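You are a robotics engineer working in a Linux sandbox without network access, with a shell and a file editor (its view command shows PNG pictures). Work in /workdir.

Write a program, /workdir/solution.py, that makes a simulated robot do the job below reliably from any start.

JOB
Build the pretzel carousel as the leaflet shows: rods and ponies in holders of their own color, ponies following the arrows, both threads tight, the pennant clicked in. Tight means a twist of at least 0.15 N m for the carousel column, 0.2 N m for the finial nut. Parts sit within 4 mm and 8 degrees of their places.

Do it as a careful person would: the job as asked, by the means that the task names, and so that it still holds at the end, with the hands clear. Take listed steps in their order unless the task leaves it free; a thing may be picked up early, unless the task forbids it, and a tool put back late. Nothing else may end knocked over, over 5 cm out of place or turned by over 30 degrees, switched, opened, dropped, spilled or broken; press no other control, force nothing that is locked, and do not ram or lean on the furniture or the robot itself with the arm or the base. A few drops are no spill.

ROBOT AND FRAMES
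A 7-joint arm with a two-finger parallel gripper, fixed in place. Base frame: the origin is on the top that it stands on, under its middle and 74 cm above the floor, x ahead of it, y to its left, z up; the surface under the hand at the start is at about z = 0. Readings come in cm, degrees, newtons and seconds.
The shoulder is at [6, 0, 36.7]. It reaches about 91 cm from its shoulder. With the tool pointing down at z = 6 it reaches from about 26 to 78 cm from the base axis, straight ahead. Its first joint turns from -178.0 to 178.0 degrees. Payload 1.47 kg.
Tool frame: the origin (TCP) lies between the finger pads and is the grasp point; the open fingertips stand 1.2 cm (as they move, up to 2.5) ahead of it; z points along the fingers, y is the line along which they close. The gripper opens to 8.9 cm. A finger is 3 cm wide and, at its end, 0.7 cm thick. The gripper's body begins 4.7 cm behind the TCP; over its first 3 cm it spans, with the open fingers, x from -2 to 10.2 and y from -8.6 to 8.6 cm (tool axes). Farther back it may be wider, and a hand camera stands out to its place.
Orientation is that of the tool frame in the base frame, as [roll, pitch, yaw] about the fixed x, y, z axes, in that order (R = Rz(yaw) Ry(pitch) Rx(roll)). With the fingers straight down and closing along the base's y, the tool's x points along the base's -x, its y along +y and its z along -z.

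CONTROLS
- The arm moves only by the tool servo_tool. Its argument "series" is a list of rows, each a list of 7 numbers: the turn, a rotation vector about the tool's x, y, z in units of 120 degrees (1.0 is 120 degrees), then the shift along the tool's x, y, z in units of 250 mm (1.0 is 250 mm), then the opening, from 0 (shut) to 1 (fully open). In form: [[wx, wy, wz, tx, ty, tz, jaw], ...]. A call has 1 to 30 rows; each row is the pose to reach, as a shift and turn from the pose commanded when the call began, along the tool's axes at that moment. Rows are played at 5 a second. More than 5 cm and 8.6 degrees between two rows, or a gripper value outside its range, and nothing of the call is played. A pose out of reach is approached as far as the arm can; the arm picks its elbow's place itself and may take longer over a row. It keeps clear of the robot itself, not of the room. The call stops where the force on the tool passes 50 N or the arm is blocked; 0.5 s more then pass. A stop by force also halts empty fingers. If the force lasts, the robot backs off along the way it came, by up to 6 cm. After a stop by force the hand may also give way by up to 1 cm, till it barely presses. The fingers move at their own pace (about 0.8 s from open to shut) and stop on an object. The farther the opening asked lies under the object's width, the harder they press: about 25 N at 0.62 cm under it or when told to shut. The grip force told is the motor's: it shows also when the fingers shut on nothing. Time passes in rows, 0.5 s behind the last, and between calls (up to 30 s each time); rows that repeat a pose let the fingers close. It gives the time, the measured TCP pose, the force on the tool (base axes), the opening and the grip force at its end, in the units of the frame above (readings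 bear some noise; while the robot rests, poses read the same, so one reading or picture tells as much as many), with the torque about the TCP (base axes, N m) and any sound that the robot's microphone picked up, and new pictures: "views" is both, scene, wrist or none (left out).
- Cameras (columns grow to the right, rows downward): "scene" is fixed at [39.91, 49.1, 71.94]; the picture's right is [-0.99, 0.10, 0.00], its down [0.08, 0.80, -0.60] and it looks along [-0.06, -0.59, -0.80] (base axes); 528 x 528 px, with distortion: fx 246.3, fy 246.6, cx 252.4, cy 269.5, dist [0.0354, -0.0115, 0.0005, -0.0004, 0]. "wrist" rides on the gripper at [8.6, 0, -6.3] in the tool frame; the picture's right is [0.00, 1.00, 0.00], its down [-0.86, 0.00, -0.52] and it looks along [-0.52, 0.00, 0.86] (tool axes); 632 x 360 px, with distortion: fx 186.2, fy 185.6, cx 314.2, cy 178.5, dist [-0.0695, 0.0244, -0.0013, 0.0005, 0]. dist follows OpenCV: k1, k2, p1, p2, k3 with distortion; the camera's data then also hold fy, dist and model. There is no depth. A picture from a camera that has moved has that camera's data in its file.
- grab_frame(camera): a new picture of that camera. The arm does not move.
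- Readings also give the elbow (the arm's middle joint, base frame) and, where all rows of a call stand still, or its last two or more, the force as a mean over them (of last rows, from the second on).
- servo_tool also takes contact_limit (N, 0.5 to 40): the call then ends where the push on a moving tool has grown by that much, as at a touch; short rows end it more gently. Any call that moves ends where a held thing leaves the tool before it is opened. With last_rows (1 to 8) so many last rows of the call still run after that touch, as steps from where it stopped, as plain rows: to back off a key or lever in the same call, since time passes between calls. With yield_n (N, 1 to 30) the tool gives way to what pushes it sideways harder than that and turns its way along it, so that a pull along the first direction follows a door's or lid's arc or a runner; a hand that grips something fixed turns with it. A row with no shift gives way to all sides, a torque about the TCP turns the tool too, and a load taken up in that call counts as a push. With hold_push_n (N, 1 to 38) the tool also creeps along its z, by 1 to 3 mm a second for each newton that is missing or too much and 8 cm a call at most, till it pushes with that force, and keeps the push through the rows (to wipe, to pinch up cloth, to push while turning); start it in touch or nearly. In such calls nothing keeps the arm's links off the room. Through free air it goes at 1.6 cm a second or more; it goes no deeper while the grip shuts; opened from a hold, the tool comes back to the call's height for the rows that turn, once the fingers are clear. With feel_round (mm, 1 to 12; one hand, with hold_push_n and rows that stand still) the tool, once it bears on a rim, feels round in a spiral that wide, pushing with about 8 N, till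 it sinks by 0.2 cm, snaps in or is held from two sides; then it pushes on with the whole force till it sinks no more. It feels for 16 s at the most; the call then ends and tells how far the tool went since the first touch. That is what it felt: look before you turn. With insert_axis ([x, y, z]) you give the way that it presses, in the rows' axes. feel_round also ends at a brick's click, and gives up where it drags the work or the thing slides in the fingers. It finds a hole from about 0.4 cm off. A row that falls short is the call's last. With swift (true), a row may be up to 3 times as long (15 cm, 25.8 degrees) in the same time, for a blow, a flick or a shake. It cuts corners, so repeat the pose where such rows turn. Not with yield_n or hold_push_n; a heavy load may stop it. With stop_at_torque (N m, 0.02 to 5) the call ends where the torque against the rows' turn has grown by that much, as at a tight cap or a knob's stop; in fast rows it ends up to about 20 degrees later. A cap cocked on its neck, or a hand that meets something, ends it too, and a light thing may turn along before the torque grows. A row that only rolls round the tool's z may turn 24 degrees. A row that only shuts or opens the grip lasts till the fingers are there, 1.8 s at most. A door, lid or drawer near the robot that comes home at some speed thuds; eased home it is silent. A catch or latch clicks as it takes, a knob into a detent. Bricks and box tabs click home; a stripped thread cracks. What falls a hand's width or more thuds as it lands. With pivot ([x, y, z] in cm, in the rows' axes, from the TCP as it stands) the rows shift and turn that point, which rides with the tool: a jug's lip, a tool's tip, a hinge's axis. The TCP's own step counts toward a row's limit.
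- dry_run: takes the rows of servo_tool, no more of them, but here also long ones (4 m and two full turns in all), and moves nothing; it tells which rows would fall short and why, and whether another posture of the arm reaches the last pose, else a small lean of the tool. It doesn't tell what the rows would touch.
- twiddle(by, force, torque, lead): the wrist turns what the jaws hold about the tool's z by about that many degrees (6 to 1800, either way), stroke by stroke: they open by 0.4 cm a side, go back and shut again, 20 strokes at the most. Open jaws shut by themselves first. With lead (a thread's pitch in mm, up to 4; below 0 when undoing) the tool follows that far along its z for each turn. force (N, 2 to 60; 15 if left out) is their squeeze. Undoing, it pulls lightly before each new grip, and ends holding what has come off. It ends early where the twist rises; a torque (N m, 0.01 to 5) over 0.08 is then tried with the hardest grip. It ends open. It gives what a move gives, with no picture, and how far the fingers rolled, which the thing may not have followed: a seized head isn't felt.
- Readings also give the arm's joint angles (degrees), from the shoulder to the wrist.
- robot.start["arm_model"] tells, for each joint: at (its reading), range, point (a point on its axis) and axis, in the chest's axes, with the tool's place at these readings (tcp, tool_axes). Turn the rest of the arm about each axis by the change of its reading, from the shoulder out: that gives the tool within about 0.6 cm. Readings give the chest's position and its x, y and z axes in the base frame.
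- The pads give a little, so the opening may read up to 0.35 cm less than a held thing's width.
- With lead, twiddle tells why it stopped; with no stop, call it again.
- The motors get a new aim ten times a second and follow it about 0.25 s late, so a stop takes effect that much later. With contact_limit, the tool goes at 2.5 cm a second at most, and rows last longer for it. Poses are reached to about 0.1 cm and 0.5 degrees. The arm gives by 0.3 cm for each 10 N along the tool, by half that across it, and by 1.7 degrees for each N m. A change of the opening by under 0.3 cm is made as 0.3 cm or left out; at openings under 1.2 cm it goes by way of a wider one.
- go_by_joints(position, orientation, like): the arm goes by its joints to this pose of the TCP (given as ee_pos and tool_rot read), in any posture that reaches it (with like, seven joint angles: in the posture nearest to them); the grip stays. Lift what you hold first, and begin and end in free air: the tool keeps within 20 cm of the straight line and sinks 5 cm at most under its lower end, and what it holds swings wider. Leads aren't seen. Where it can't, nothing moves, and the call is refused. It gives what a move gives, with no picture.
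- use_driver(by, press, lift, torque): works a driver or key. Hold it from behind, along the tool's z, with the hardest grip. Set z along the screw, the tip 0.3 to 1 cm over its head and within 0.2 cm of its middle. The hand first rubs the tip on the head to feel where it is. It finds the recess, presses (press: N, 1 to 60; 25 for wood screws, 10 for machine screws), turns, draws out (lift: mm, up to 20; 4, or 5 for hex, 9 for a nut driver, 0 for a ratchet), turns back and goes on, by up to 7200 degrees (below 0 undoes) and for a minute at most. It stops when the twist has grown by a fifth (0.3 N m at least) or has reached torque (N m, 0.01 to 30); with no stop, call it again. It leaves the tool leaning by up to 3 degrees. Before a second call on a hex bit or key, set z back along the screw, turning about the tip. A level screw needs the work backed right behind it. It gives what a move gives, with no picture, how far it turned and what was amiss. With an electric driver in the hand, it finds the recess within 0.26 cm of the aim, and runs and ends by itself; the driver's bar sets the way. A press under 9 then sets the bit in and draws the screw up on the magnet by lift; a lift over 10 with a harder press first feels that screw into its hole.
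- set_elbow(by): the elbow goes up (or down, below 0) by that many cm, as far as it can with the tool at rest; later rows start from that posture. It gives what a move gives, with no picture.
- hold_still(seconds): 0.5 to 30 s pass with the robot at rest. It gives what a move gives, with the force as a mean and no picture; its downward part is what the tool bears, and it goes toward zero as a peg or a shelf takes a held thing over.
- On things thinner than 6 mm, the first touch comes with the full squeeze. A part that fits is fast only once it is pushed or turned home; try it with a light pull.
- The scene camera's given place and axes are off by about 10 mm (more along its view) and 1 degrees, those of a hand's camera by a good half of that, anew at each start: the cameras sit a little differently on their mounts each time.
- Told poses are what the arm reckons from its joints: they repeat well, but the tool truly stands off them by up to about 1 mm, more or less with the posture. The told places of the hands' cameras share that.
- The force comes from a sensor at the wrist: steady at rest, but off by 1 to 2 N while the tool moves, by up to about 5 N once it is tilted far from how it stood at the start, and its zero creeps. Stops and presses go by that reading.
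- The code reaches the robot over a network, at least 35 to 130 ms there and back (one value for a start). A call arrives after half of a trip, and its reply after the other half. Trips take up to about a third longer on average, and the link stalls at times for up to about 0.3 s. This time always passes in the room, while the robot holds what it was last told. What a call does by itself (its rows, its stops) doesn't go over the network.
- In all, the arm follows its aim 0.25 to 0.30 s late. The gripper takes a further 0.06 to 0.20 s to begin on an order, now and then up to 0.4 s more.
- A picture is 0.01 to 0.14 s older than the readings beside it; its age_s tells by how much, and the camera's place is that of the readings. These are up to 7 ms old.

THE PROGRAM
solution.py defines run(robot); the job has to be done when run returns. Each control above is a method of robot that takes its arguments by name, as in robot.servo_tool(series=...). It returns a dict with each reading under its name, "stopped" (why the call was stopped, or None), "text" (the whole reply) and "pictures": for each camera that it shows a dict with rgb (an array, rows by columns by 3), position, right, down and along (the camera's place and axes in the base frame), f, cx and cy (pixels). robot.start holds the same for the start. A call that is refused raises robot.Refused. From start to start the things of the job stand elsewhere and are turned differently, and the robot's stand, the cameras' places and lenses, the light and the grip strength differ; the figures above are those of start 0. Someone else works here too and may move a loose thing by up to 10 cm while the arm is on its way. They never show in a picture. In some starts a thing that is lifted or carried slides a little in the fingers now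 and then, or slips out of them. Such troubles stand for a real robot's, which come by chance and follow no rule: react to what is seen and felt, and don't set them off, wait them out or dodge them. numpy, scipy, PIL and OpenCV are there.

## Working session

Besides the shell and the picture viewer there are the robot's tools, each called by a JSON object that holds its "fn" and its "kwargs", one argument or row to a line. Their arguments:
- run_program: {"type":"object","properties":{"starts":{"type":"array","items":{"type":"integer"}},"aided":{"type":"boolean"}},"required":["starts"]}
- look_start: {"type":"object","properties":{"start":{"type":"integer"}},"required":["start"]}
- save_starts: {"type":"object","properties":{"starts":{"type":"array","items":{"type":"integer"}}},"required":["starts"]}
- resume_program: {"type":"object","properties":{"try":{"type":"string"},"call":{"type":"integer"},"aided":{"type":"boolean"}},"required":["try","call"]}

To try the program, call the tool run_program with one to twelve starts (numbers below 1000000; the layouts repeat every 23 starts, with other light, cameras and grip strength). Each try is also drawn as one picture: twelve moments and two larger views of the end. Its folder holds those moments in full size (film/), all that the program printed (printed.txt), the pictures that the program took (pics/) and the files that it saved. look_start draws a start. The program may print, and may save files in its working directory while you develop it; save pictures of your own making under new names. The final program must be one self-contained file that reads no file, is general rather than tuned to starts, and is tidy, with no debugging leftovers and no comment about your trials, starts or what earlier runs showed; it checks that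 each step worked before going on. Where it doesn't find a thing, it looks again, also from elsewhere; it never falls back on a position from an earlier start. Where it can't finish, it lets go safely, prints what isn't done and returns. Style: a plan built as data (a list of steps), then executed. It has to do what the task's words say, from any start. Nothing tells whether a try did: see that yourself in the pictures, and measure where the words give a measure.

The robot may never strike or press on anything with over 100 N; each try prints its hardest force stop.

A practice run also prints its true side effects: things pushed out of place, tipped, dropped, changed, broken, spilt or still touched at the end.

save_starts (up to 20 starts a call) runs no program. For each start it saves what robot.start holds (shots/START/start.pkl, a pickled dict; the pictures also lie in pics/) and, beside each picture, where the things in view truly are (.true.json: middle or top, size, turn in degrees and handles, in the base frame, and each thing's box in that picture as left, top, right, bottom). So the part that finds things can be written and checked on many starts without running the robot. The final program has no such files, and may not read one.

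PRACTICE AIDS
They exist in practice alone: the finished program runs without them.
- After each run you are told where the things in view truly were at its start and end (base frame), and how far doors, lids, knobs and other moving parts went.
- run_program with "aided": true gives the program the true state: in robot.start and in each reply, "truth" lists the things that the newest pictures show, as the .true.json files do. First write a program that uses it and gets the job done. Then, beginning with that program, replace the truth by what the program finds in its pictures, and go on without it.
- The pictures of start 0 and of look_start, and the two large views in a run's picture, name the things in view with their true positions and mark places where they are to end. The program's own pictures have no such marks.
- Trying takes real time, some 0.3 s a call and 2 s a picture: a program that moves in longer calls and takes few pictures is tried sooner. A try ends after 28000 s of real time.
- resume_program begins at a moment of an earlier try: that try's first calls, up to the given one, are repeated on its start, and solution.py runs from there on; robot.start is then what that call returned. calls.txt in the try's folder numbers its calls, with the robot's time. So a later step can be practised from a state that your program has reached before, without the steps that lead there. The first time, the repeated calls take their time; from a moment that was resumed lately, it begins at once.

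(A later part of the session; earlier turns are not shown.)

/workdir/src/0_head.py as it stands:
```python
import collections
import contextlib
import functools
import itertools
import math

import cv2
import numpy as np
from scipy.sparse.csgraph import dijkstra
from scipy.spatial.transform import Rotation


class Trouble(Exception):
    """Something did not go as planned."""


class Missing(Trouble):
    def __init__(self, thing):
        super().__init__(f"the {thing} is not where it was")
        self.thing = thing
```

```bash
cd /workdir && grep -n "^## step" runs/029_start0/log.txt | head -5; awk '/step 3: the rod guide is in place/{f=1} f{print} /step 4/{n++} n==2{exit}' runs/029_start0/log.txt | sed -E "s/\{'contact_limit': ([0-9.]+)\}/c\1/; s/ t [0-9.]+//; s/ q \[.*//; s/dq3 -?[0-9]+//; s/, /,/g" | cut -c1-170
```

```text
75:## step 1: the base is in place [157s]
159:## step 2: the column is in place [350s]
195:## step 3: the rod guide is in place [396s]
230:## step 4: the white rod is in place [435s]
265:## step 4: the white rod is in place [475s]
## step 3: the rod guide is in place [396s]
139 servo  n1 d0.00  [28.75,28.45,26.68] [-180.0,36.0,134.4] F [-0.1,-0.3,-0.7] T [-0.02,-0.06,0.05] w 2.52
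140 go_by  dq 3 [37.61,-21.48,28.94] [180.0,14.9,28.7] F [-0.1,-0.9,-0.5] T [0.12,0.0,-0.03] w 2.52
141 pic p039
   fit white rod  n55 m0.91 [-0.04  0.06  0.  ] [0. 0. 0.] | err [-0.01 -0.01] z0 1.2/1.2 tilt 0
142 servo c7.0 n5 d11.10  [37.65,-21.44,17.81] [179.9,15.0,28.8] F [-0.2,-0.6,-0.4] T [0.1,0.0,-0.02] w 2.52
143 pic p040
   fit white rod  n54 m0.69 [ 0.01 -0.1  -0.  ] [-0.  0.  0.] | err [-0.   -0.11] z0 1.2/1.2 tilt 0
144 servo c7.0 n2 d0.91  [37.66,-21.51,16.93] [179.9,15.0,28.8] F [-0.2,-0.6,-0.4] T [0.08,-0.01,-0.01] w 2.52
145 servo c4.0 n8 d2.60  [37.66,-21.52,14.29] [179.9,15.0,28.8] F [-0.3,-0.7,-0.4] T [0.1,-0.03,-0.03] w 2.52
146 servo  n1 d0.00  [37.66,-21.52,14.29] [179.9,15.0,28.8] F [-0.2,-0.8,-0.4] T [0.1,-0.02,-0.03] w 1.25
147 pic p041
   fit white rod HELD n38 m0.45 [-0.04  0.02  0.12] [-0.1 -1.3  0. ] | err [-0.18 -0.15] z0 1.1/1.2 tilt 0
148 servo  n4 d2.60  [37.69,-21.52,16.94] [179.9,15.0,28.8] F [-0.2,-0.5,-0.6] T [0.07,-0.01,-0.03] w 1.19
149 servo  n12 d12.00  [37.74,-21.45,28.91] [179.9,15.0,28.8] F [-0.1,-0.5,-0.8] T [0.08,0.01,-0.03] w 1.19
150 go_by  dq 1 [24.91,28.26,34.62] [179.9,14.9,134.5] F [0.2,-0.2,-0.4] T [0.02,0.01,0.0] w 1.19
151 go_by  dq 2 [24.98,28.23,28.6] [179.9,15.0,134.5] F [0.0,-0.3,-0.6] T [0.03,-0.01,0.01] w 1.19
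152 pic p042
   fit white rod HELD n51 m0.47 [ 0.05 -0.04  0.19] [ 0.2 -1.9 -0.1] | err [ 0.13 -0.2 ] z0 15.3/15.5 tilt 0
   fit base  n391 m0.89 [-0.   -0.04 -0.  ] [-0.   0.   0.2] | err [-0.05  0.03] z0 -0.0/0.0 tilt 0 dyaw -0.2
   fit rod guide  n167 m0.88 [ 0.01  0.04 -0.  ] [ 0.   0.  -0.5] | err [-0.04 -0.02] z0 10.4/10.4 tilt 0 dyaw -0.7
153 servo c7.0 n3 d3.62  [24.89,28.26,25.03] [179.9,15.0,135.0] F [0.1,-0.4,-0.4] T [0.05,0.0,0.01] w 1.19
154 pic p043
   fit white rod HELD n51 m0.47 [-0.08  0.04  0.1 ] [-0.1 -0.   0. ] | err [ 0.15 -0.  ] z0 11.9/11.9 tilt 0
   fit base  n395 m0.87 [-0.01 -0.02 -0.  ] [-0.  0. -0.] | err [-0.06  0.02] z0 -0.0/0.0 tilt 0 dyaw -0.2
   fit rod guide  n165 m0.89 [-0.    0.02 -0.  ] [0.  0.  0.2] | err [-0.05 -0.02] z0 10.4/10.4 tilt 0 dyaw -0.5
155 servo c7.0 n2 d0.01  [24.9,28.25,25.02] [179.9,15.0,135.0] F [0.2,-0.5,-0.3] T [0.07,0.02,0.01] w 1.19
156 servo c3.0 n30 d7.08  [24.91,28.21,17.92] [180.0,15.0,135.0] F [0.1,-0.5,-0.4] T [0.06,0.01,0.02] w 1.19
157 servo c3.0 n14 d3.18  [24.94,28.27,15.74] [180.0,15.0,135.0] F [0.0,-0.5,0.1] T [0.03,0.01,0.02] w 1.19
    ['stopped in row 11: TOUCH']
158 servo  n1 d0.00  [24.94,28.26,15.73] [180.0,15.0,135.0] F [0.2,-0.4,-0.2] T [0.04,0.02,0.02] w 2.49
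159 servo  n9 d9.25  [24.86,28.18,25.01] [179.9,15.0,135.0] F [0.1,-0.3,-0.4] T [0.03,0.0,0.01] w 2.49
160 servo  n5 d3.62  [24.88,28.15,28.64] [179.9,15.0,135.0] F [0.2,-0.4,-0.4] T [0.04,0.01,0.01] w 2.49
161 pic p044
   fit white rod  n34 m0.68 [-0.01 -0.06  0.  ] [ 0.  0. -0.] | err [ 0.02 -0.13] z0 2.6/2.6 tilt 0
## step 4: the white rod is in place [435s]
162 servo  n1 d0.00  [24.88,28.15,28.62] [180.0,15.0,135.0] F [0.1,-0.3,-0.5] T [0.03,0.01,0.01] w 2.49
163 go_by  dq 0 [33.81,-21.45,28.92] [-179.9,14.8,28.7] F [-0.1,-0.8,-0.5] T [0.11,0.01,-0.03] w 2.49
164 pic p045
   fit white rod  n55 m0.91 [-0.05  0.    0.  ] [0.1 0.  0. ] | err [-0.02  0.01] z0 1.2/1.2 tilt 0
165 servo c7.0 n5 d11.10  [33.86,-21.4,17.82] [-180.0,14.9,28.8] F [-0.1,-0.6,-0.3] T [0.1,0.0,-0.02] w 2.49
166 pic p046
   fit white rod  n53 m0.75 [ 0.03 -0.03 -0.  ] [-0.  0.  0.] | err [ 0.01 -0.02] z0 1.2/1.2 tilt 0
167 servo c7.0 n2 d0.90  [33.87,-21.4,16.91] [-180.0,14.9,28.8] F [-0.2,-0.8,-0.4] T [0.11,-0.01,-0.02] w 2.49
168 servo c4.0 n8 d2.60  [33.88,-21.4,14.33] [-180.0,14.9,28.8] F [-0.1,-0.8,-0.4] T [0.11,0.01,-0.03] w 2.49
169 servo  n1 d0.00  [33.86,-21.39,14.32] [-180.0,14.9,28.8] F [-0.1,-0.8,-0.4] T [0.12,0.0,-0.03] w 1.28
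170 pic p047
   fit white rod HELD n38 m0.63 [-0.07 -0.01  0.15] [ 0.1 -1.  -0. ] | err [-0.21 -0.07] z0 1.1/1.2 tilt 0
171 servo  n4 d2.60  [33.85,-21.4,16.99] [-180.0,14.9,28.8] F [-0.2,-0.7,-0.5] T [0.1,-0.02,-0.02] w 1.28
172 servo  n12 d12.00  [33.82,-21.36,28.95] [-179.8,15.2,28.9] F [0.1,-0.8,-0.6] T [0.11,0.03,-0.04] w 1.28
173 go_by  dq 0 [31.07,24.43,28.61] [-180.0,14.9,-75.0] F [0.1,-0.6,0.3] T [0.05,0.02,-0.02] w 1.28
174 pic p048
   fit white rod HELD n49 m0.63 [-0.19  0.01  0.18] [ 0. -1. -0.] | err [-0.18  0.45] z0 15.4/15.5 tilt 0
   fit base  n352 m0.89 [-0.01  0.02 -0.  ] [ 0. -0. -0.] | err [-0.07  0.04] z0 -0.0/0.0 tilt 0 dyaw -0.3
   fit rod guide  n147 m0.90 [ 0.02 -0.01 -0.  ] [-0.  -0.   0.2] | err [-0.05 -0.01] z0 10.4/10.4 tilt 0 dyaw -0.4
175 servo c7.0 n3 d3.59  [31.1,24.43,25.02] [180.0,14.9,-75.4] F [0.2,-0.6,0.1] T [0.07,0.04,-0.01] w 1.28
176 pic p049
   fit white rod HELD n49 m0.65 [-0.23  0.03  0.17] [ 0. -0. -0.] | err [-0.14  0.37] z0 11.8/11.9 tilt 0
   fit white rod HELD n49 m0.71 [-0.22  0.01  0.26] [ 0.1 -0.3 -0. ] | err [-0.18  0.46] z0 11.7/11.9 tilt 0
   fit base  n357 m0.91 [-0.02 -0.   -0.  ] [ 0.  -0.  -0.1] | err [-0.1   0.04] z0 -0.0/0.0 tilt 0 dyaw -0.4
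   fit rod guide  n146 m0.88 [ 0. -0.  0.] [ 0.  -0.  -0.2] | err [-0.07 -0.01] z0 10.4/10.4 tilt 0 dyaw -0.6
177 servo c7.0 n2 d0.16  [31.13,24.35,25.04] [179.8,15.7,-75.5] F [0.1,-0.6,0.2] T [0.06,0.03,-0.01] w 1.28
178 servo c3.0 n30 d7.08  [31.15,24.26,17.92] [179.8,15.7,-75.5] F [0.1,-0.6,0.3] T [0.06,0.02,-0.03] w 1.28
179 servo c3.0 n14 d3.18  [31.17,24.29,15.72] [179.8,15.7,-75.4] F [0.2,-0.8,1.1] T [0.08,0.04,-0.02] w 1.28
    ['stopped in row 11: TOUCH']
180 servo  n1 d0.00  [31.17,24.28,15.71] [179.8,15.7,-75.4] F [0.2,-0.7,0.6] T [0.07,0.02,-0.02] w 2.55
181 servo  n9 d9.28  [31.04,24.2,24.99] [180.0,15.8,-75.4] F [0.3,-0.6,0.4] T [0.06,0.04,-0.02] w 2.55
182 servo  n5 d3.61  [30.96,24.27,28.61] [180.0,15.8,-75.5] F [0.2,-0.7,0.5] T [0.07,0.04,-0.02] w 2.55
183 pic p050
   fit white rod  n39 m0.72 [-0.13 -0.01 -0.  ] [ 0. -0. -0.] | err [-0.05  0.05] z0 2.6/2.6 tilt 0
## step 4: the white rod is in place [475s]
```

```bash
cd /workdir; ls; wc -l src/*; cat mk.sh; cat solution.py; ls runs | tail -20
```

```text
__pycache__
c1.py
c2.py
cal007.pkl
dev.py
devrun.py
dv.py
ed.py
fake.py
geo.py
lg.py
lib.py
m2.py
m3.py
m4.py
m5.py
m6.py
m7.py
m8.py
m9.py
meas.py
mk.sh
mont.py
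mounts024.pkl
ov.py
pics
runs
shots
sol_dev.py
solution.py
src
start0
t_cal.py
t_col.py
t_find.py
t_g.py
t_ik.py
t_map.py
t_plan.py
t_scene.py
t_stock.py
t_survey.py
t_why.py
t_x.py
v
xl.py
   22 src/0_head.py
  157 src/a_kin.py
  153 src/b_solids.py
  104 src/c_view.py
   93 src/d_body.py
   52 src/e_table.py
  178 src/f_shapes.py
  180 src/g_fit.py
   93 src/h_search.py
  116 src/i_motion.py
   62 src/j_arm.py
   48 src/k_mover.py
  182 src/l_eyes.py
  217 src/m_plan.py
  149 src/n_hands.py
   46 src/p_kit.py
  115 src/q_job.py
 1967 total
cat src/0_head.py src/[a-y]_*.py > lib.py
import sys; sys.path.insert(0,'/workdir')
import devrun
def run(robot): devrun.main(robot)
025_start0
025_start1
025_start10
025_start11
025_start2
025_start3
025_start4
025_start5
025_start6
025_start7
025_start8
025_start9
026_start0
026_start3
027_start0
028_start0
029_start0
029_start12
029_start13
029_start3
```

```bash
cd /workdir; cat src/0_head.py src/a_kin.py src/b_solids.py src/c_view.py src/d_body.py src/e_table.py
```

```text
import collections
import contextlib
import functools
import itertools
import math

import cv2
import numpy as np
from scipy.sparse.csgraph import dijkstra
from scipy.spatial.transform import Rotation


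class Trouble(Exception):
    """Something did not go as planned."""


class Missing(Trouble):
    def __init__(self, thing):
        super().__init__(f"the {thing} is not where it was")
        self.thing = thing


# ---------------------------------------------------------------- frames

UP = np.array([0.0, 0.0, 1.0])


def rot(axis, deg):
    """Rotation matrix about 'x', 'y' or 'z'."""
    c, s = math.cos(math.radians(deg)), math.sin(math.radians(deg))
    if axis == "x":
        return np.array([[1, 0, 0], [0, c, -s], [0, s, c]])
    if axis == "y":
        return np.array([[c, 0, s], [0, 1, 0], [-s, 0, c]])
    return np.array([[c, -s, 0], [s, c, 0], [0, 0, 1]])


def frame(p=(0, 0, 0), R=None):
    T = np.eye(4)
    T[:3, 3] = p
    if R is not None:
        T[:3, :3] = R
    return T


def flat(x, y, yaw=0.0, z=0.0):
    """Frame of something that stands upright."""
    return frame((x, y, z), rot("z", yaw))


def inv(T):
    return frame(-T[:3, :3].T @ T[:3, 3], T[:3, :3].T)


def apply(T, P):
    return np.asarray(P, float) @ T[:3, :3].T + T[:3, 3]


def shifted(T, d):
    return frame(T[:3, 3] + d, T[:3, :3])


def heading(v):
    return math.degrees(math.atan2(v[1], v[0]))


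def yaw_of(T):
    return heading(T[:3, 0])


def wrap(deg, period=360.0):
    return (deg + period / 2) % period - period / 2


def polar(r, deg, z=0.0):
    return np.array([r * math.cos(math.radians(deg)), r * math.sin(math.radians(deg)), z])


def norm(v):
    return float(np.linalg.norm(v))


def turn_between(A, B):
    """Angle between two frames, in degrees."""
    return math.degrees(math.acos(np.clip((np.trace(A[:3, :3].T @ B[:3, :3]) - 1) / 2, -1, 1)))


def twist(x):
    """Frame from a shift and a rotation vector in degrees."""
    return frame(x[:3], Rotation.from_rotvec(x[3:], degrees=True).as_matrix())


def untwist(T):
    return np.r_[T[:3, 3], Rotation.from_matrix(T[:3, :3]).as_rotvec(degrees=True)]


def hand_pose(p, side, lean=0.0):
    """Tool frame at p. The camera stands toward the heading 'side'; lean > 0 tips the hand toward it."""
    return frame(p, rot("z", side) @ rot("y", lean) @ np.diag([1.0, -1.0, -1.0]))


# ---------------------------------------------------------------- kinematics

class Kinematics:
    """Batched forward and inverse kinematics from the robot's own arm model."""

    def __init__(self, start):
        model = start["arm_model"]
        chest = np.array(start["chest position"], float)
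        self.limits = np.array(model["range"], float)
        self.axes = np.array(model["axis"], float)
        self.axes /= np.linalg.norm(self.axes, axis=1, keepdims=True)
        self.points = np.array(model["point"], float) + chest
        u, _, vt = np.linalg.svd(np.array(model["tool_axes"], float).T)
        self.tool = frame(np.array(model["tcp"], float) + chest, u @ vt)
        links = self.links(-np.array([model["at"]], float))[0]
        self.axes = np.einsum("jab,jb->ja", links[:, :3, :3], self.axes)
        self.points = np.einsum("jab,jb->ja", links[:, :3, :3], self.points) + links[:, :3, 3]
        self.tool = links[6] @ self.tool
        self.shoulder = self.points[0]

    def links(self, Q):
        """Motion of each link from the posture with all joints at zero: (n, 7, 4, 4)."""
        a = np.radians(Q)[..., None, None]
        K = np.cross(np.eye(3)[None], self.axes[:, None, :])
        R = np.eye(3) + np.sin(a) * K + (1 - np.cos(a)) * (K @ K)
        T = np.zeros((len(Q), 7, 4, 4))
        T[..., :3, :3] = R
        T[..., :3, 3] = self.points - (R @ self.points[..., None])[..., 0]
        T[..., 3, 3] = 1
        for j in range(1, 7):
            T[:, j] = T[:, j - 1] @ T[:, j]
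        return T

    def forward(self, Q):
        return self.links(np.atleast_2d(Q))[:, 6] @ self.tool

    def refine(self, Q, goals, rounds=14):
        """Newton steps toward the goals with the upper arm's roll (joint 3) held; gives postures and success."""
        Q = np.array(Q, float)
        free = [0, 1, 3, 4, 5, 6]
        error = np.zeros(len(Q))
        todo = np.arange(len(Q))
        for _ in range(rounds):
            L = self.links(Q[todo])
            T = L[:, 6] @ self.tool
            G = goals[todo]
            e = np.c_[G[:, :3, 3] - T[:, :3, 3],
                      20 * Rotation.from_matrix(G[:, :3, :3] @ T[:, :3, :3].transpose(0, 2, 1)).as_rotvec()]
            error[todo] = np.linalg.norm(e, axis=1)
            left = error[todo] > 0.02
            if not left.any():
                break
            todo, L, T, e = todo[left], L[left], T[left], e[left]
            w = (L[..., :3, :3] @ self.axes[..., None])[..., 0]
            o = (L[..., :3, :3] @ self.points[..., None])[..., 0] + L[..., :3, 3]
            J = np.concatenate([np.cross(w, T[:, None, :3, 3] - o), 20 * w], axis=2)[:, free]
            step = np.linalg.solve(J @ J.transpose(0, 2, 1) + 0.5 * np.eye(6), J @ e[..., None])[..., 0]
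            step *= np.minimum(1, 0.6 / (np.abs(step).max(axis=1, keepdims=True) + 1e-9))
            Q[np.ix_(todo, free)] += np.degrees(step)
        return Q, error < 0.05

    def solve(self, goals, roll=0.0, flip=0):
        """Postures with the elbow up that reach the goals; flip = 1 or -1 turns the wrist over."""
        goals = np.asarray(goals)
        d = goals[:, :3, 3] - 18 * goals[:, :3, 2] - self.shoulder
        Q = np.tile([0.0, 15.0, roll, 110.0, 150.0 * flip, -50.0 if flip else 55.0, 0.0], (len(goals), 1))
        Q[:, 0] = np.degrees(np.arctan2(d[:, 1], d[:, 0])) - roll
        M = self.forward(Q)[:, :3, :3].transpose(0, 2, 1) @ goals[:, :3, :3]
        Q[:, 6] = np.degrees(np.arctan2(M[:, 1, 0] - M[:, 0, 1], M[:, 0, 0] + M[:, 1, 1]))
        Q, ok = self.refine(Q, goals, 25)
        Q[:, [0, 1, 4, 5, 6]] = wrap(Q[:, [0, 1, 4, 5, 6]])
        return Q, ok

    def slack(self, Q):
        """Degrees left to each joint's nearer limit."""
        return np.minimum(Q - self.limits[:, 0], self.limits[:, 1] - Q)


# ---------------------------------------------------------------- solids

class Blocks:
    """Boxes and cylinders, for distances and lines of sight. A size is (half x, half y, half z, radius)."""

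    def __init__(self, poses=(), sizes=()):
        self.poses = np.array(poses, float).reshape(-1, 4, 4)
        self.sizes = np.array(sizes, float).reshape(-1, 4)

    def __add__(self, other):
        return Blocks(np.r_[self.poses, other.poses], np.r_[self.sizes, other.sizes])

    def moved(self, T):
        return Blocks(T @ self.poses, self.sizes)

    def local(self, P):
        return (P[None] - self.poses[:, None, :3, 3]) @ self.poses[:, :3, :3]

    def distances(self, P):
        """Signed distance from each block to each point."""
        q = np.abs(self.local(P)) - self.sizes[:, None, :3]
        side = (np.hypot(np.maximum(q[..., 0], 0), np.maximum(q[..., 1], 0))
                + np.minimum(np.maximum(q[..., 0], q[..., 1]), 0) - self.sizes[:, 3:])
        return np.hypot(np.maximum(side, 0), np.maximum(q[..., 2], 0)) + np.minimum(np.maximum(side, q[..., 2]), 0)

    def nearest(self, P):
        """Distance from each of many points to the nearest block."""
        return functools.reduce(np.minimum, (Blocks(*block).distances(P)[0] for block in zip(self.poses, self.sizes)))

    def gap(self, balls, far=6.0):
        """Least distance to any of the balls (x, y, z, radius), told up to 'far'."""
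        if not len(self.poses) or not len(balls):
            return far
        middle = balls[:, :3].mean(axis=0)
        spread = (np.linalg.norm(balls[:, :3] - middle, axis=1) + balls[:, 3]).max()
        near = self.distances(middle[None])[:, 0] < spread + far
        if not near.any():
            return far
        return min(far, float((Blocks(self.poses[near], self.sizes[near]).distances(balls[:, :3]) - balls[:, 3]).min()))

    def balls(self):
        """Balls that fill the blocks well enough to keep them off other things."""
        balls = []
        for T, (hx, hy, hz, radius) in zip(self.poses, self.sizes):
            r = max(0.35, min(hx + radius, hy + radius, hz))
            pitch = 1.2 * max(r, 0.8)
            xs, ys, zs = (np.linspace(-1, 1, math.ceil(2 * max(h - r, 0) / pitch) + 1) * max(h - r, 0) for h in (hx, hy, hz))
            plan = [(x, y, 0) for x in xs for y in ys]
            for rho in np.arange(radius - r, 0.1, -2.5 * pitch):
                plan += list(ring(rho, 0, math.ceil(2 * np.pi * rho / pitch)))
            balls += [(*apply(T, p + z * UP), r) for p in plan for z in zs]
        return np.array(balls)

    def hides(self, eye, P, grow=0.0):
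        """Which points lie behind a block, seen from the eye."""
        if not len(self.poses):
            return np.zeros(len(P), bool)
        o = self.local(eye[None])
        d = self.local(P) - o
        d = np.where(np.abs(d) < 1e-9, 1e-9, d)
        radius = self.sizes[:, 3:]
        half = np.maximum(self.sizes[:, None, :3] + np.c_[radius, radius, 0 * radius][:, None] + grow, 0.01)
        t0, t1 = (-half - o) / d, (half - o) / d
        enter, leave = np.minimum(t0, t1).max(axis=2), np.maximum(t0, t1).min(axis=2)
        a = (d[..., :2] ** 2).sum(axis=2)
        b = (d[..., :2] * o[..., :2]).sum(axis=2)
        root = b * b - a * ((o[..., :2] ** 2).sum(axis=2) - (radius + grow) ** 2)
        reach = np.sqrt(np.maximum(root, 0))
        enter = np.where(radius > 0, np.maximum(enter, (-b - reach) / a), enter)
        leave = np.where(radius > 0, np.minimum(leave, (-b + reach) / a), leave)
        return ((enter < leave) & (enter < 1) & (leave > 0)).any(axis=0)


def box(x0, x1, y0, y1, z0, z1, T=np.eye(4)):
    return Blocks([T @ frame(((x0 + x1) / 2, (y0 + y1) / 2, (z0 + z1) / 2))],
                  [(abs(x1 - x0) / 2, abs(y1 - y0) / 2, abs(z1 - z0) / 2, 0)])


def cylinder(r, z0, z1, T=np.eye(4)):
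    return Blocks([T @ frame((0, 0, (z0 + z1) / 2))], [(0, 0, abs(z1 - z0) / 2, r)])


def rectangle(hx, hy):
    return [(-hx, -hy), (hx, -hy), (hx, hy), (-hx, hy)]


def ring(r, z, count, first=0.0):
    return np.array([polar(r, first + 360 * k / count, z) for k in range(count)])


def spaced(a, b, pitch, trim=0.0):
    """Evenly spread points between a and b, away from both ends."""
    a, b = np.asarray(a, float), np.asarray(b, float)
    length = norm(b - a)
    n = max(1, round((length - 2 * trim) / pitch))
    return a + np.outer((trim + (np.arange(n) + 0.5) / n * max(length - 2 * trim, 0)) / max(length, 2 * trim), b - a)


class Lathe:
    """A turned shape. Its profile (r, z) runs with the material on its left, so from the bottom up on the outside."""

    def __init__(self, profile, T=np.eye(4), pitch=0.3):
        self.T, self.pitch = T, pitch
        self.profile = np.array(profile, float)
        d = np.diff(self.profile, axis=0)
        self.normals = np.c_[d[:, 1], -d[:, 0]] / np.linalg.norm(d, axis=1, keepdims=True)

    def outline(self, eye):
        """Rows of (point, tangent, outward direction) where the shape's outline is seen from the eye."""
        rows = [np.zeros((0, 9))]
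        for (r, z), n0, n1 in zip(self.profile[1:-1], self.normals[:-1], self.normals[1:]):
            if n0[0] * n1[1] - n0[1] * n1[0] < 0.05:
                continue
            a = np.linspace(0, 2 * np.pi, max(12, round(2 * np.pi * r / self.pitch)), endpoint=False)
            out = np.c_[np.cos(a), np.sin(a), 0 * a]
            P = r * out + z * UP
            N0, N1 = n0[0] * out + n0[1] * UP, n1[0] * out + n1[1] * UP
            seen = ((eye - P) * N0).sum(axis=1) * ((eye - P) * N1).sum(axis=1) < 0
            rows.append(np.c_[P, np.cross(UP, out), N0 + N1][seen])
        for a, b, n in zip(self.profile[:-1], self.profile[1:], self.normals):
            cosine = (n @ a - n[1] * eye[2]) / max(n[0] * math.hypot(eye[0], eye[1]), 1e-9)
            if n[0] > 0.1 and abs(cosine) < 1 and norm(b - a) > 0.3:
                for sign in (-1, 1):
                    out = polar(1, heading(eye) + sign * math.degrees(math.acos(cosine)))
                    A, B = a[0] * out + a[1] * UP, b[0] * out + b[1] * UP
                    P = spaced(A, B, self.pitch, 0.08)
                    rows.append(np.c_[P, np.tile(np.r_[B - A, n[0] * out + n[1] * UP], (len(P), 1))])
        return np.concatenate(rows)


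class Prism:
    """A polygon (counter-clockwise; clockwise for a hole) drawn out from z0 to z1. With z0 == z1 it is paint."""

    def __init__(self, polygon, z0, z1, T=np.eye(4), pitch=0.3, faces=(1,)):
        self.T = T
        corners = np.c_[np.array(polygon, float), np.zeros(len(polygon))]
        self.paint = z0 == z1
        rows = []
        for a, b in zip(corners, np.roll(corners, -1, axis=0)):
            side = np.cross(b - a, UP) / norm(b - a)
            for face in faces if norm(b - a) > 0.25 else ():
                P = spaced(a, b, pitch, 0.1) + (z1 if face > 0 else z0) * UP
                rows.append(np.c_[P, np.tile(np.r_[b - a, side, face * UP], (len(P), 1))])
        self.rows = np.concatenate(rows)

    def outline(self, eye):
        P, along, side, cap = np.split(self.rows, 4, axis=1)
        sees_side, sees_cap = ((eye - P) * side).sum(axis=1) > 0, ((eye - P) * cap).sum(axis=1) > 0
        if self.paint:
            return np.c_[P, along, side][sees_cap]
        return np.c_[P, along, side + cap][sees_side != sees_cap]


# ---------------------------------------------------------------- pictures

ROD_COLOURS = ("pink", "white")
PONY_COLOURS = ("blue", "yellow", "purple")

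# Relative to the table top: the two ends of a stretch in (greenness, blueness), and bounds of lightness.
COLOURS = {"table": ((0.0, 0.02), (-0.015, -0.05), -9, 9),
           "white": ((-0.11, -0.08), (-0.16, -0.21), -0.15, 9),
           "pink": ((-0.27, -0.2), (-0.48, -0.33), -0.5, 9),
           "brown": ((-0.15, -0.25), (-0.17, -0.47), -9, -0.25),
           "wood": ((-0.05, -0.3), (-0.05, -0.43), -0.7, 9),
           "yellow": ((0.02, -0.43), (0.32, -0.85), -9, 9),
           "blue": ((-0.11, 0.04), (-0.07, 0.2), -9, 9),
           "purple": ((-0.3, -0.08), (-0.48, -0.04), -9, 9),
           "green": ((0.12, 0.03), (0.45, 0.35), -9, 9),
           "dark": ((-0.13, -0.1), (-0.15, -0.15), -9, -0.7)}
MIXED = {"candy": ROD_COLOURS, "paint": PONY_COLOURS, "brass": ("yellow",)}


def likenesses(tone):
    """From 0 to 1 for each named colour: how well tones, taken relative to the table's, agree with it."""
    apart = {}
    for colour, (a, b, darkest, lightest) in COLOURS.items():
        d, stretch = tone[..., :2] - np.float32(a), np.float32(b) - np.float32(a)
        d -= np.clip(d @ stretch / (stretch @ stretch), 0, 1)[..., None] * stretch
        beyond = np.maximum(0, np.maximum(darkest - tone[..., 2], tone[..., 2] - lightest))
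        apart[colour] = (d[..., 0] ** 2 + d[..., 1] ** 2) / 0.045 ** 2 + (beyond / 0.12) ** 2
    nearest = np.min(list(apart.values()), axis=0)
    likeness = {colour: np.exp(0.44 * nearest - 0.5 * d) for colour, d in apart.items()}
    return likeness | {name: np.max([likeness[c] for c in colours], axis=0) for name, colours in MIXED.items()}


def tones(rgb):
    """Greenness, blueness and lightness, as logarithms."""
    r, g, b = np.moveaxis(np.log(rgb + 4), -1, 0)
    return np.stack([g - (r + b) / 2, (b - r) / 2, (r + g + b) / 3], axis=-1)


def is_teal(tone):
    return (tone[..., 0] > 0.06) & (tone[..., 0] < 0.25) & (tone[..., 1] > 0) & (tone[..., 1] < 0.3)


class View:
    """One picture with its camera, and the blocks of the gripper and its load that stand in it."""

    def __init__(self, picture, mount=np.eye(4), gripper=Blocks(), load=Blocks(), teal_before=(0.13, 0.11, 4.85)):
        self.rgb = np.asarray(picture["rgb"])
        u, _, vt = np.linalg.svd(np.array([picture["right"], picture["down"], picture["along"]], float).T)
        self.told = frame(picture["position"], u @ vt)
        self.T = self.told @ mount
        self.focal = np.array([picture["f"], picture.get("fy", picture["f"])], float)
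        self.centre = np.array([picture["cx"], picture["cy"]], float)
        self.dist = np.array(picture.get("dist", np.zeros(5)), float)
        self.gripper, self.hand = gripper, gripper + load
        self.smooth = cv2.GaussianBlur(np.float32(self.rgb), (0, 0), 0.6)
        tone = tones(self.smooth)
        teal = is_teal(tone)
        self.teal = np.median(tone[teal], axis=0) if teal.mean() > 0.05 else teal_before
        self.tone = (tone - self.teal).astype(np.float32)

    @property
    def eye(self):
        return self.T[:3, 3]

    def colours(self):
        return {colour: np.uint8(255 * likeness) for colour, likeness in likenesses(self.tone).items()}

    def likeness(self, colour):
        return self.colours[colour] / np.float32(255)

    def project(self, P, T=None):
        """Pixels of the points; far outside the picture for what lies behind or beside the camera."""
        q = apply(inv(self.T if T is None else T), P)
        depth = np.maximum(q[..., 2], 1e-3)
        x, y = np.clip(q[..., 0] / depth, -2.4, 2.4), np.clip(q[..., 1] / depth, -1.6, 1.6)
        k1, k2, p1, p2, k3 = self.dist[:5]
        r2 = x * x + y * y
        gain = 1 + r2 * (k1 + r2 * (k2 + r2 * k3))
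        uv = np.stack([x * gain + 2 * p1 * x * y + p2 * (r2 + 2 * x * x),
                       y * gain + p1 * (r2 + 2 * y * y) + 2 * p2 * x * y], axis=-1) * self.focal + self.centre
        return np.where(((q[..., 2] > 1e-3) & (np.abs(x) < 2.4) & (np.abs(y) < 1.6))[..., None], uv, -1e3)

    def inside(self, uv, border=3):
        rows, columns = self.rgb.shape[:2]
        return ((uv >= border) & (uv < np.array([columns, rows]) - 1 - border)).all(axis=-1)

    def rays(self, uv):
        camera = np.array([[self.focal[0], 0, self.centre[0]], [0, self.focal[1], self.centre[1]], [0, 0, 1]])
        n = cv2.undistortPointsIter(np.asarray(uv, float).reshape(-1, 1, 2), camera, self.dist, None, None,
                                    (cv2.TERM_CRITERIA_COUNT, 20, 0)).reshape(-1, 2)
        return np.c_[n, np.ones(len(n))] @ self.T[:3, :3].T


def sample(image, uv):
    """Values of an image at the pixels uv (any shape), interpolated."""
    flat_uv = uv.reshape(-1, 2).astype(np.float32)
    n = len(flat_uv)
    padded = np.zeros((n // 1000 + 1, 1000, 2), np.float32)
    padded.reshape(-1, 2)[:n] = flat_uv
    out = cv2.remap(image, padded, None, cv2.INTER_LINEAR, borderMode=cv2.BORDER_REPLICATE)
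    return out.reshape((-1,) + image.shape[2:])[:n].reshape(uv.shape[:-1] + image.shape[2:])


# ---------------------------------------------------------------- the robot's body

FULL_OPENING = 8.9
CAMERA_PLACE = np.array([8.6, 0.0, -6.3])
CAMERA_LOOK = np.array([-0.5155, 0.0, 0.8569])

# Tubes round the links with all joints at zero: link, one end, other end, radius.
ARM_TUBES = [(0, (6, -1.5, 37), (6, 0, 28), 5.6),
             (1, (6, 8.5, 37), (6, 8.5, 49), 5.2), (1, (6, 8.5, 49), (6, -1.5, 49), 5.2),
             (2, (6, 0, 55), (11.3, 0, 66), 5.0), (2, (11.3, 3, 66), (11.3, -3, 66), 5.0),
             (3, (11.3, -6.5, 66), (3.5, -6.5, 75), 4.6), (3, (3.5, -6.5, 75), (3.5, 2.5, 75), 4.8),
             (4, (3.5, 0, 81), (3.5, 1, 88), 4.8), (4, (3.5, 1, 88), (3.5, 4, 100.3), 4.2),
             (5, (3.5, -1, 100.3), (-4.1, 0, 99), 4.4), (5, (-4.1, 0, 100), (-4.1, 0, 108), 4.2)]

# The robot's stand: plate, pedestal, the arm's foot and the camera pole.
STAND = (box(-14.5, 14.5, -13.5, 23.5, 7.5, 10.2) + cylinder(11.0, 0, 8) + cylinder(6.4, 10, 12, flat(6, 0))
         + cylinder(5.2, 12, 26, flat(6, 0)) + box(-5, 2, -3.5, 3.5, 10, 18) + cylinder(4.0, 10, 200, flat(-10, 19)))


def tip_reach(width):
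    """How far the fingertips stand ahead of the TCP at this opening."""
    return math.sqrt(5.5 ** 2 - (width / 2 - 0.9) ** 2) - 2.99


def string(a, b, radius, pitch):
    """Balls from a to b."""
    a, b = np.asarray(a, float), np.asarray(b, float)
    P = np.linspace(a, b, max(2, math.ceil(norm(b - a) / pitch) + 1))
    return np.c_[P, np.full(len(P), radius)]


def moved_balls(T, balls):
    return np.c_[apply(T, balls[:, :3]), balls[:, 3]]


def knuckle(width):
    """Where a finger is hinged, and the elbow of the link that carries it (y, z in the tool frame)."""
    hinge = np.array([width / 2 + 2.6, tip_reach(width) - 6.1])
    root = np.array([3.5, -9.1])
    along = (hinge - root) / 5.5
    return hinge, root + 4.5 * along + 2.15 * np.array([along[1], -along[0]]), root


@functools.lru_cache(maxsize=None)
def finger_balls(width):
    tip, inner = tip_reach(width), width / 2
    balls = [string((x, inner + 0.35, tip - 0.35), (x, inner + 0.35, tip - 3.6), 0.35, 0.6)
             for x in (-1.15, -0.4, 0.4, 1.15)]
    balls += [string((x, inner + 0.85, tip - 1.5), (x, inner + 1.1, tip - 3.8), 0.55, 0.7) for x in (-0.6, 0.6)]
    balls = np.concatenate(balls)
    return np.r_[balls, balls * (1, -1, 1, 1)]


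@functools.lru_cache(maxsize=None)
def palm_balls(width):
    """The gripper without its finger pads, with the camera."""
    hinge, elbow, root = knuckle(width)
    balls = [string((0, *hinge), (0, *elbow), 0.85, 0.9), string((0, *elbow), (0, *root), 0.85, 0.9)]
    for x in (-0.65, 0.65):
        balls += [string((x, width / 2 + 1.3, hinge[1] + 1.8), (x, *hinge), 0.8, 0.9),
                  string((x, width / 2 + 1.1, hinge[1] + 1.5), (x, 2.0, -7.0), 0.7, 1.0)]
    balls += [string((x, 0.5, -5.6), (x, 4.3, -5.6), 0.95, 1.0) for x in (-1.35, 0, 1.35)]
    balls += [string((x, 0.8, z), (x, y, z), r, 1.6) for side in (-1, 1)
              for x, y, z, r in ((0.9 * side, 3.7, -7.4, 1.7), (1.0 * side, 3.2, -10, 2.2), (1.0 * side, 2.2, -13, 2.8))]
    balls += [string((-4.4, y, -9.3), (-4.4, y, -11.5), 1.5, 1.1) for y in (0.7, 2.0)]
    balls = np.concatenate(balls)
    camera = np.r_[[[9.5, 0, -8.2, 2.5]], string((8, 0, -9.6), (3.5, 0, -13.2), 1.0, 1.2)]
    return np.r_[balls, balls * (1, -1, 1, 1), camera]


def hand_blocks(width):
    """What of the gripper stands in its own camera's picture (tool frame)."""
    tip = tip_reach(width)
    hinge, elbow, _ = knuckle(width)
    blocks = box(-2.4, 2.4, -5.4, 5.4, -15, -4.6)
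    for s in (-1, 1):
        blocks += box(-1.5, 1.5, s * width / 2, s * (width / 2 + 0.8), tip - 1.2, tip)
        blocks += box(-1.5, 1.5, s * width / 2, s * (width / 2 + 1.5), tip - 4.0, tip - 0.9)
        blocks += box(-1.5, 1.5, s * min(width / 2, 1.2), s * (elbow[0] + 0.8), -9, hinge[1] + 1.4)
        blocks += box(-1.5, 1.5, s * width / 2, s * (hinge[0] + 0.4), hinge[1], tip - 3.6)
    return blocks


ARM_BALLS = np.concatenate([string(a, b, r, 3.5) for _, a, b, r in ARM_TUBES])
ARM_LINKS = np.concatenate([[link] * len(string(a, b, r, 3.5)) for link, a, b, r in ARM_TUBES])


def arm_balls(links):
    """Balls round the arm, given one posture's link motions."""
    L = links[ARM_LINKS]
    return np.c_[(L[:, :3, :3] @ ARM_BALLS[:, :3, None])[..., 0] + L[:, :3, 3], ARM_BALLS[:, 3]]


# ---------------------------------------------------------------- the table and the room

TALLEST = 28.0


def grid(xs, ys, z=0.0):
    return np.stack(np.meshgrid(xs, ys, [z], indexing="ij"), axis=-1)[:, :, 0]


class Table:
    """The teal top as a rectangle, x along its length. Its ends count as walls, its far side as a full bench."""

    def __init__(self, views):
        cells = grid(np.arange(-130.0, 131), np.arange(-130.0, 131))
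        teal, seen = np.zeros((2,) + cells.shape[:2], np.uint8)
        for view in views:
            uv = view.project(cells)
            shown = view.inside(uv) & (np.linalg.norm(cells - view.eye, axis=-1) < 3 * view.eye[2])
            teal |= shown & is_teal(sample(tones(cv2.GaussianBlur(view.smooth, (0, 0), 1.0)), uv))
            seen |= shown
        count, labels, stats, _ = cv2.connectedComponentsWithStats(cv2.morphologyEx(teal, cv2.MORPH_OPEN, None))
        if count < 2 or stats[1:, 4].max() < 1500:
            raise Trouble("the table top is not in view")
        main = 1 + np.argmax(stats[1:, 4])
        away = cv2.distanceTransform((labels != main).astype(np.uint8), cv2.DIST_L2, 3)
        top = np.isin(labels, [k for k in range(1, count) if stats[k, 4] > 60 and away[labels == k].min() < 25])
        rim = top & (cv2.erode(top.astype(np.uint8), None) == 0)
        true_edge = cv2.erode(seen, None, iterations=2)[rim] > 0

        def support(yaw):
            q = (cells[rim] @ rot("z", yaw))[:, :2]
            return np.exp(-(np.minimum(q - q.min(axis=0), q.max(axis=0) - q).min(axis=1)[true_edge] / 2) ** 2).sum()

        yaw = max(np.arange(0, 90, 0.5), key=support)
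        extent = np.ptp(cells[rim] @ rot("z", yaw), axis=0)
        yaw += 90 * (extent[1] > extent[0])
        q = cells[rim] @ rot("z", yaw)
        self.T = frame(rot("z", yaw) @ (q.min(axis=0) + q.max(axis=0)) / 2, rot("z", yaw))
        self.half = np.ptp(q, axis=0)[:2] / 2
        x, y = self.half
        self.top = box(-x, x, -y, y, -10, 0, self.T)
        self.unexplored = box(-x, x, -y, y, 0, TALLEST, self.T)
        far = -np.sign(inv(self.T)[1, 3])
        self.room = STAND + box(-x, x, far * y, far * (y + 80), -10, TALLEST, self.T)
        for s in (-1, 1):
            self.room += box(s * x, s * (x + 80), -200, 200, -10, 200, self.T)

    def inset(self, P):
        """How far points lie inside the table's edges."""
        return (self.half - np.abs(apply(inv(self.T), P)[..., :2])).min(axis=-1)
```

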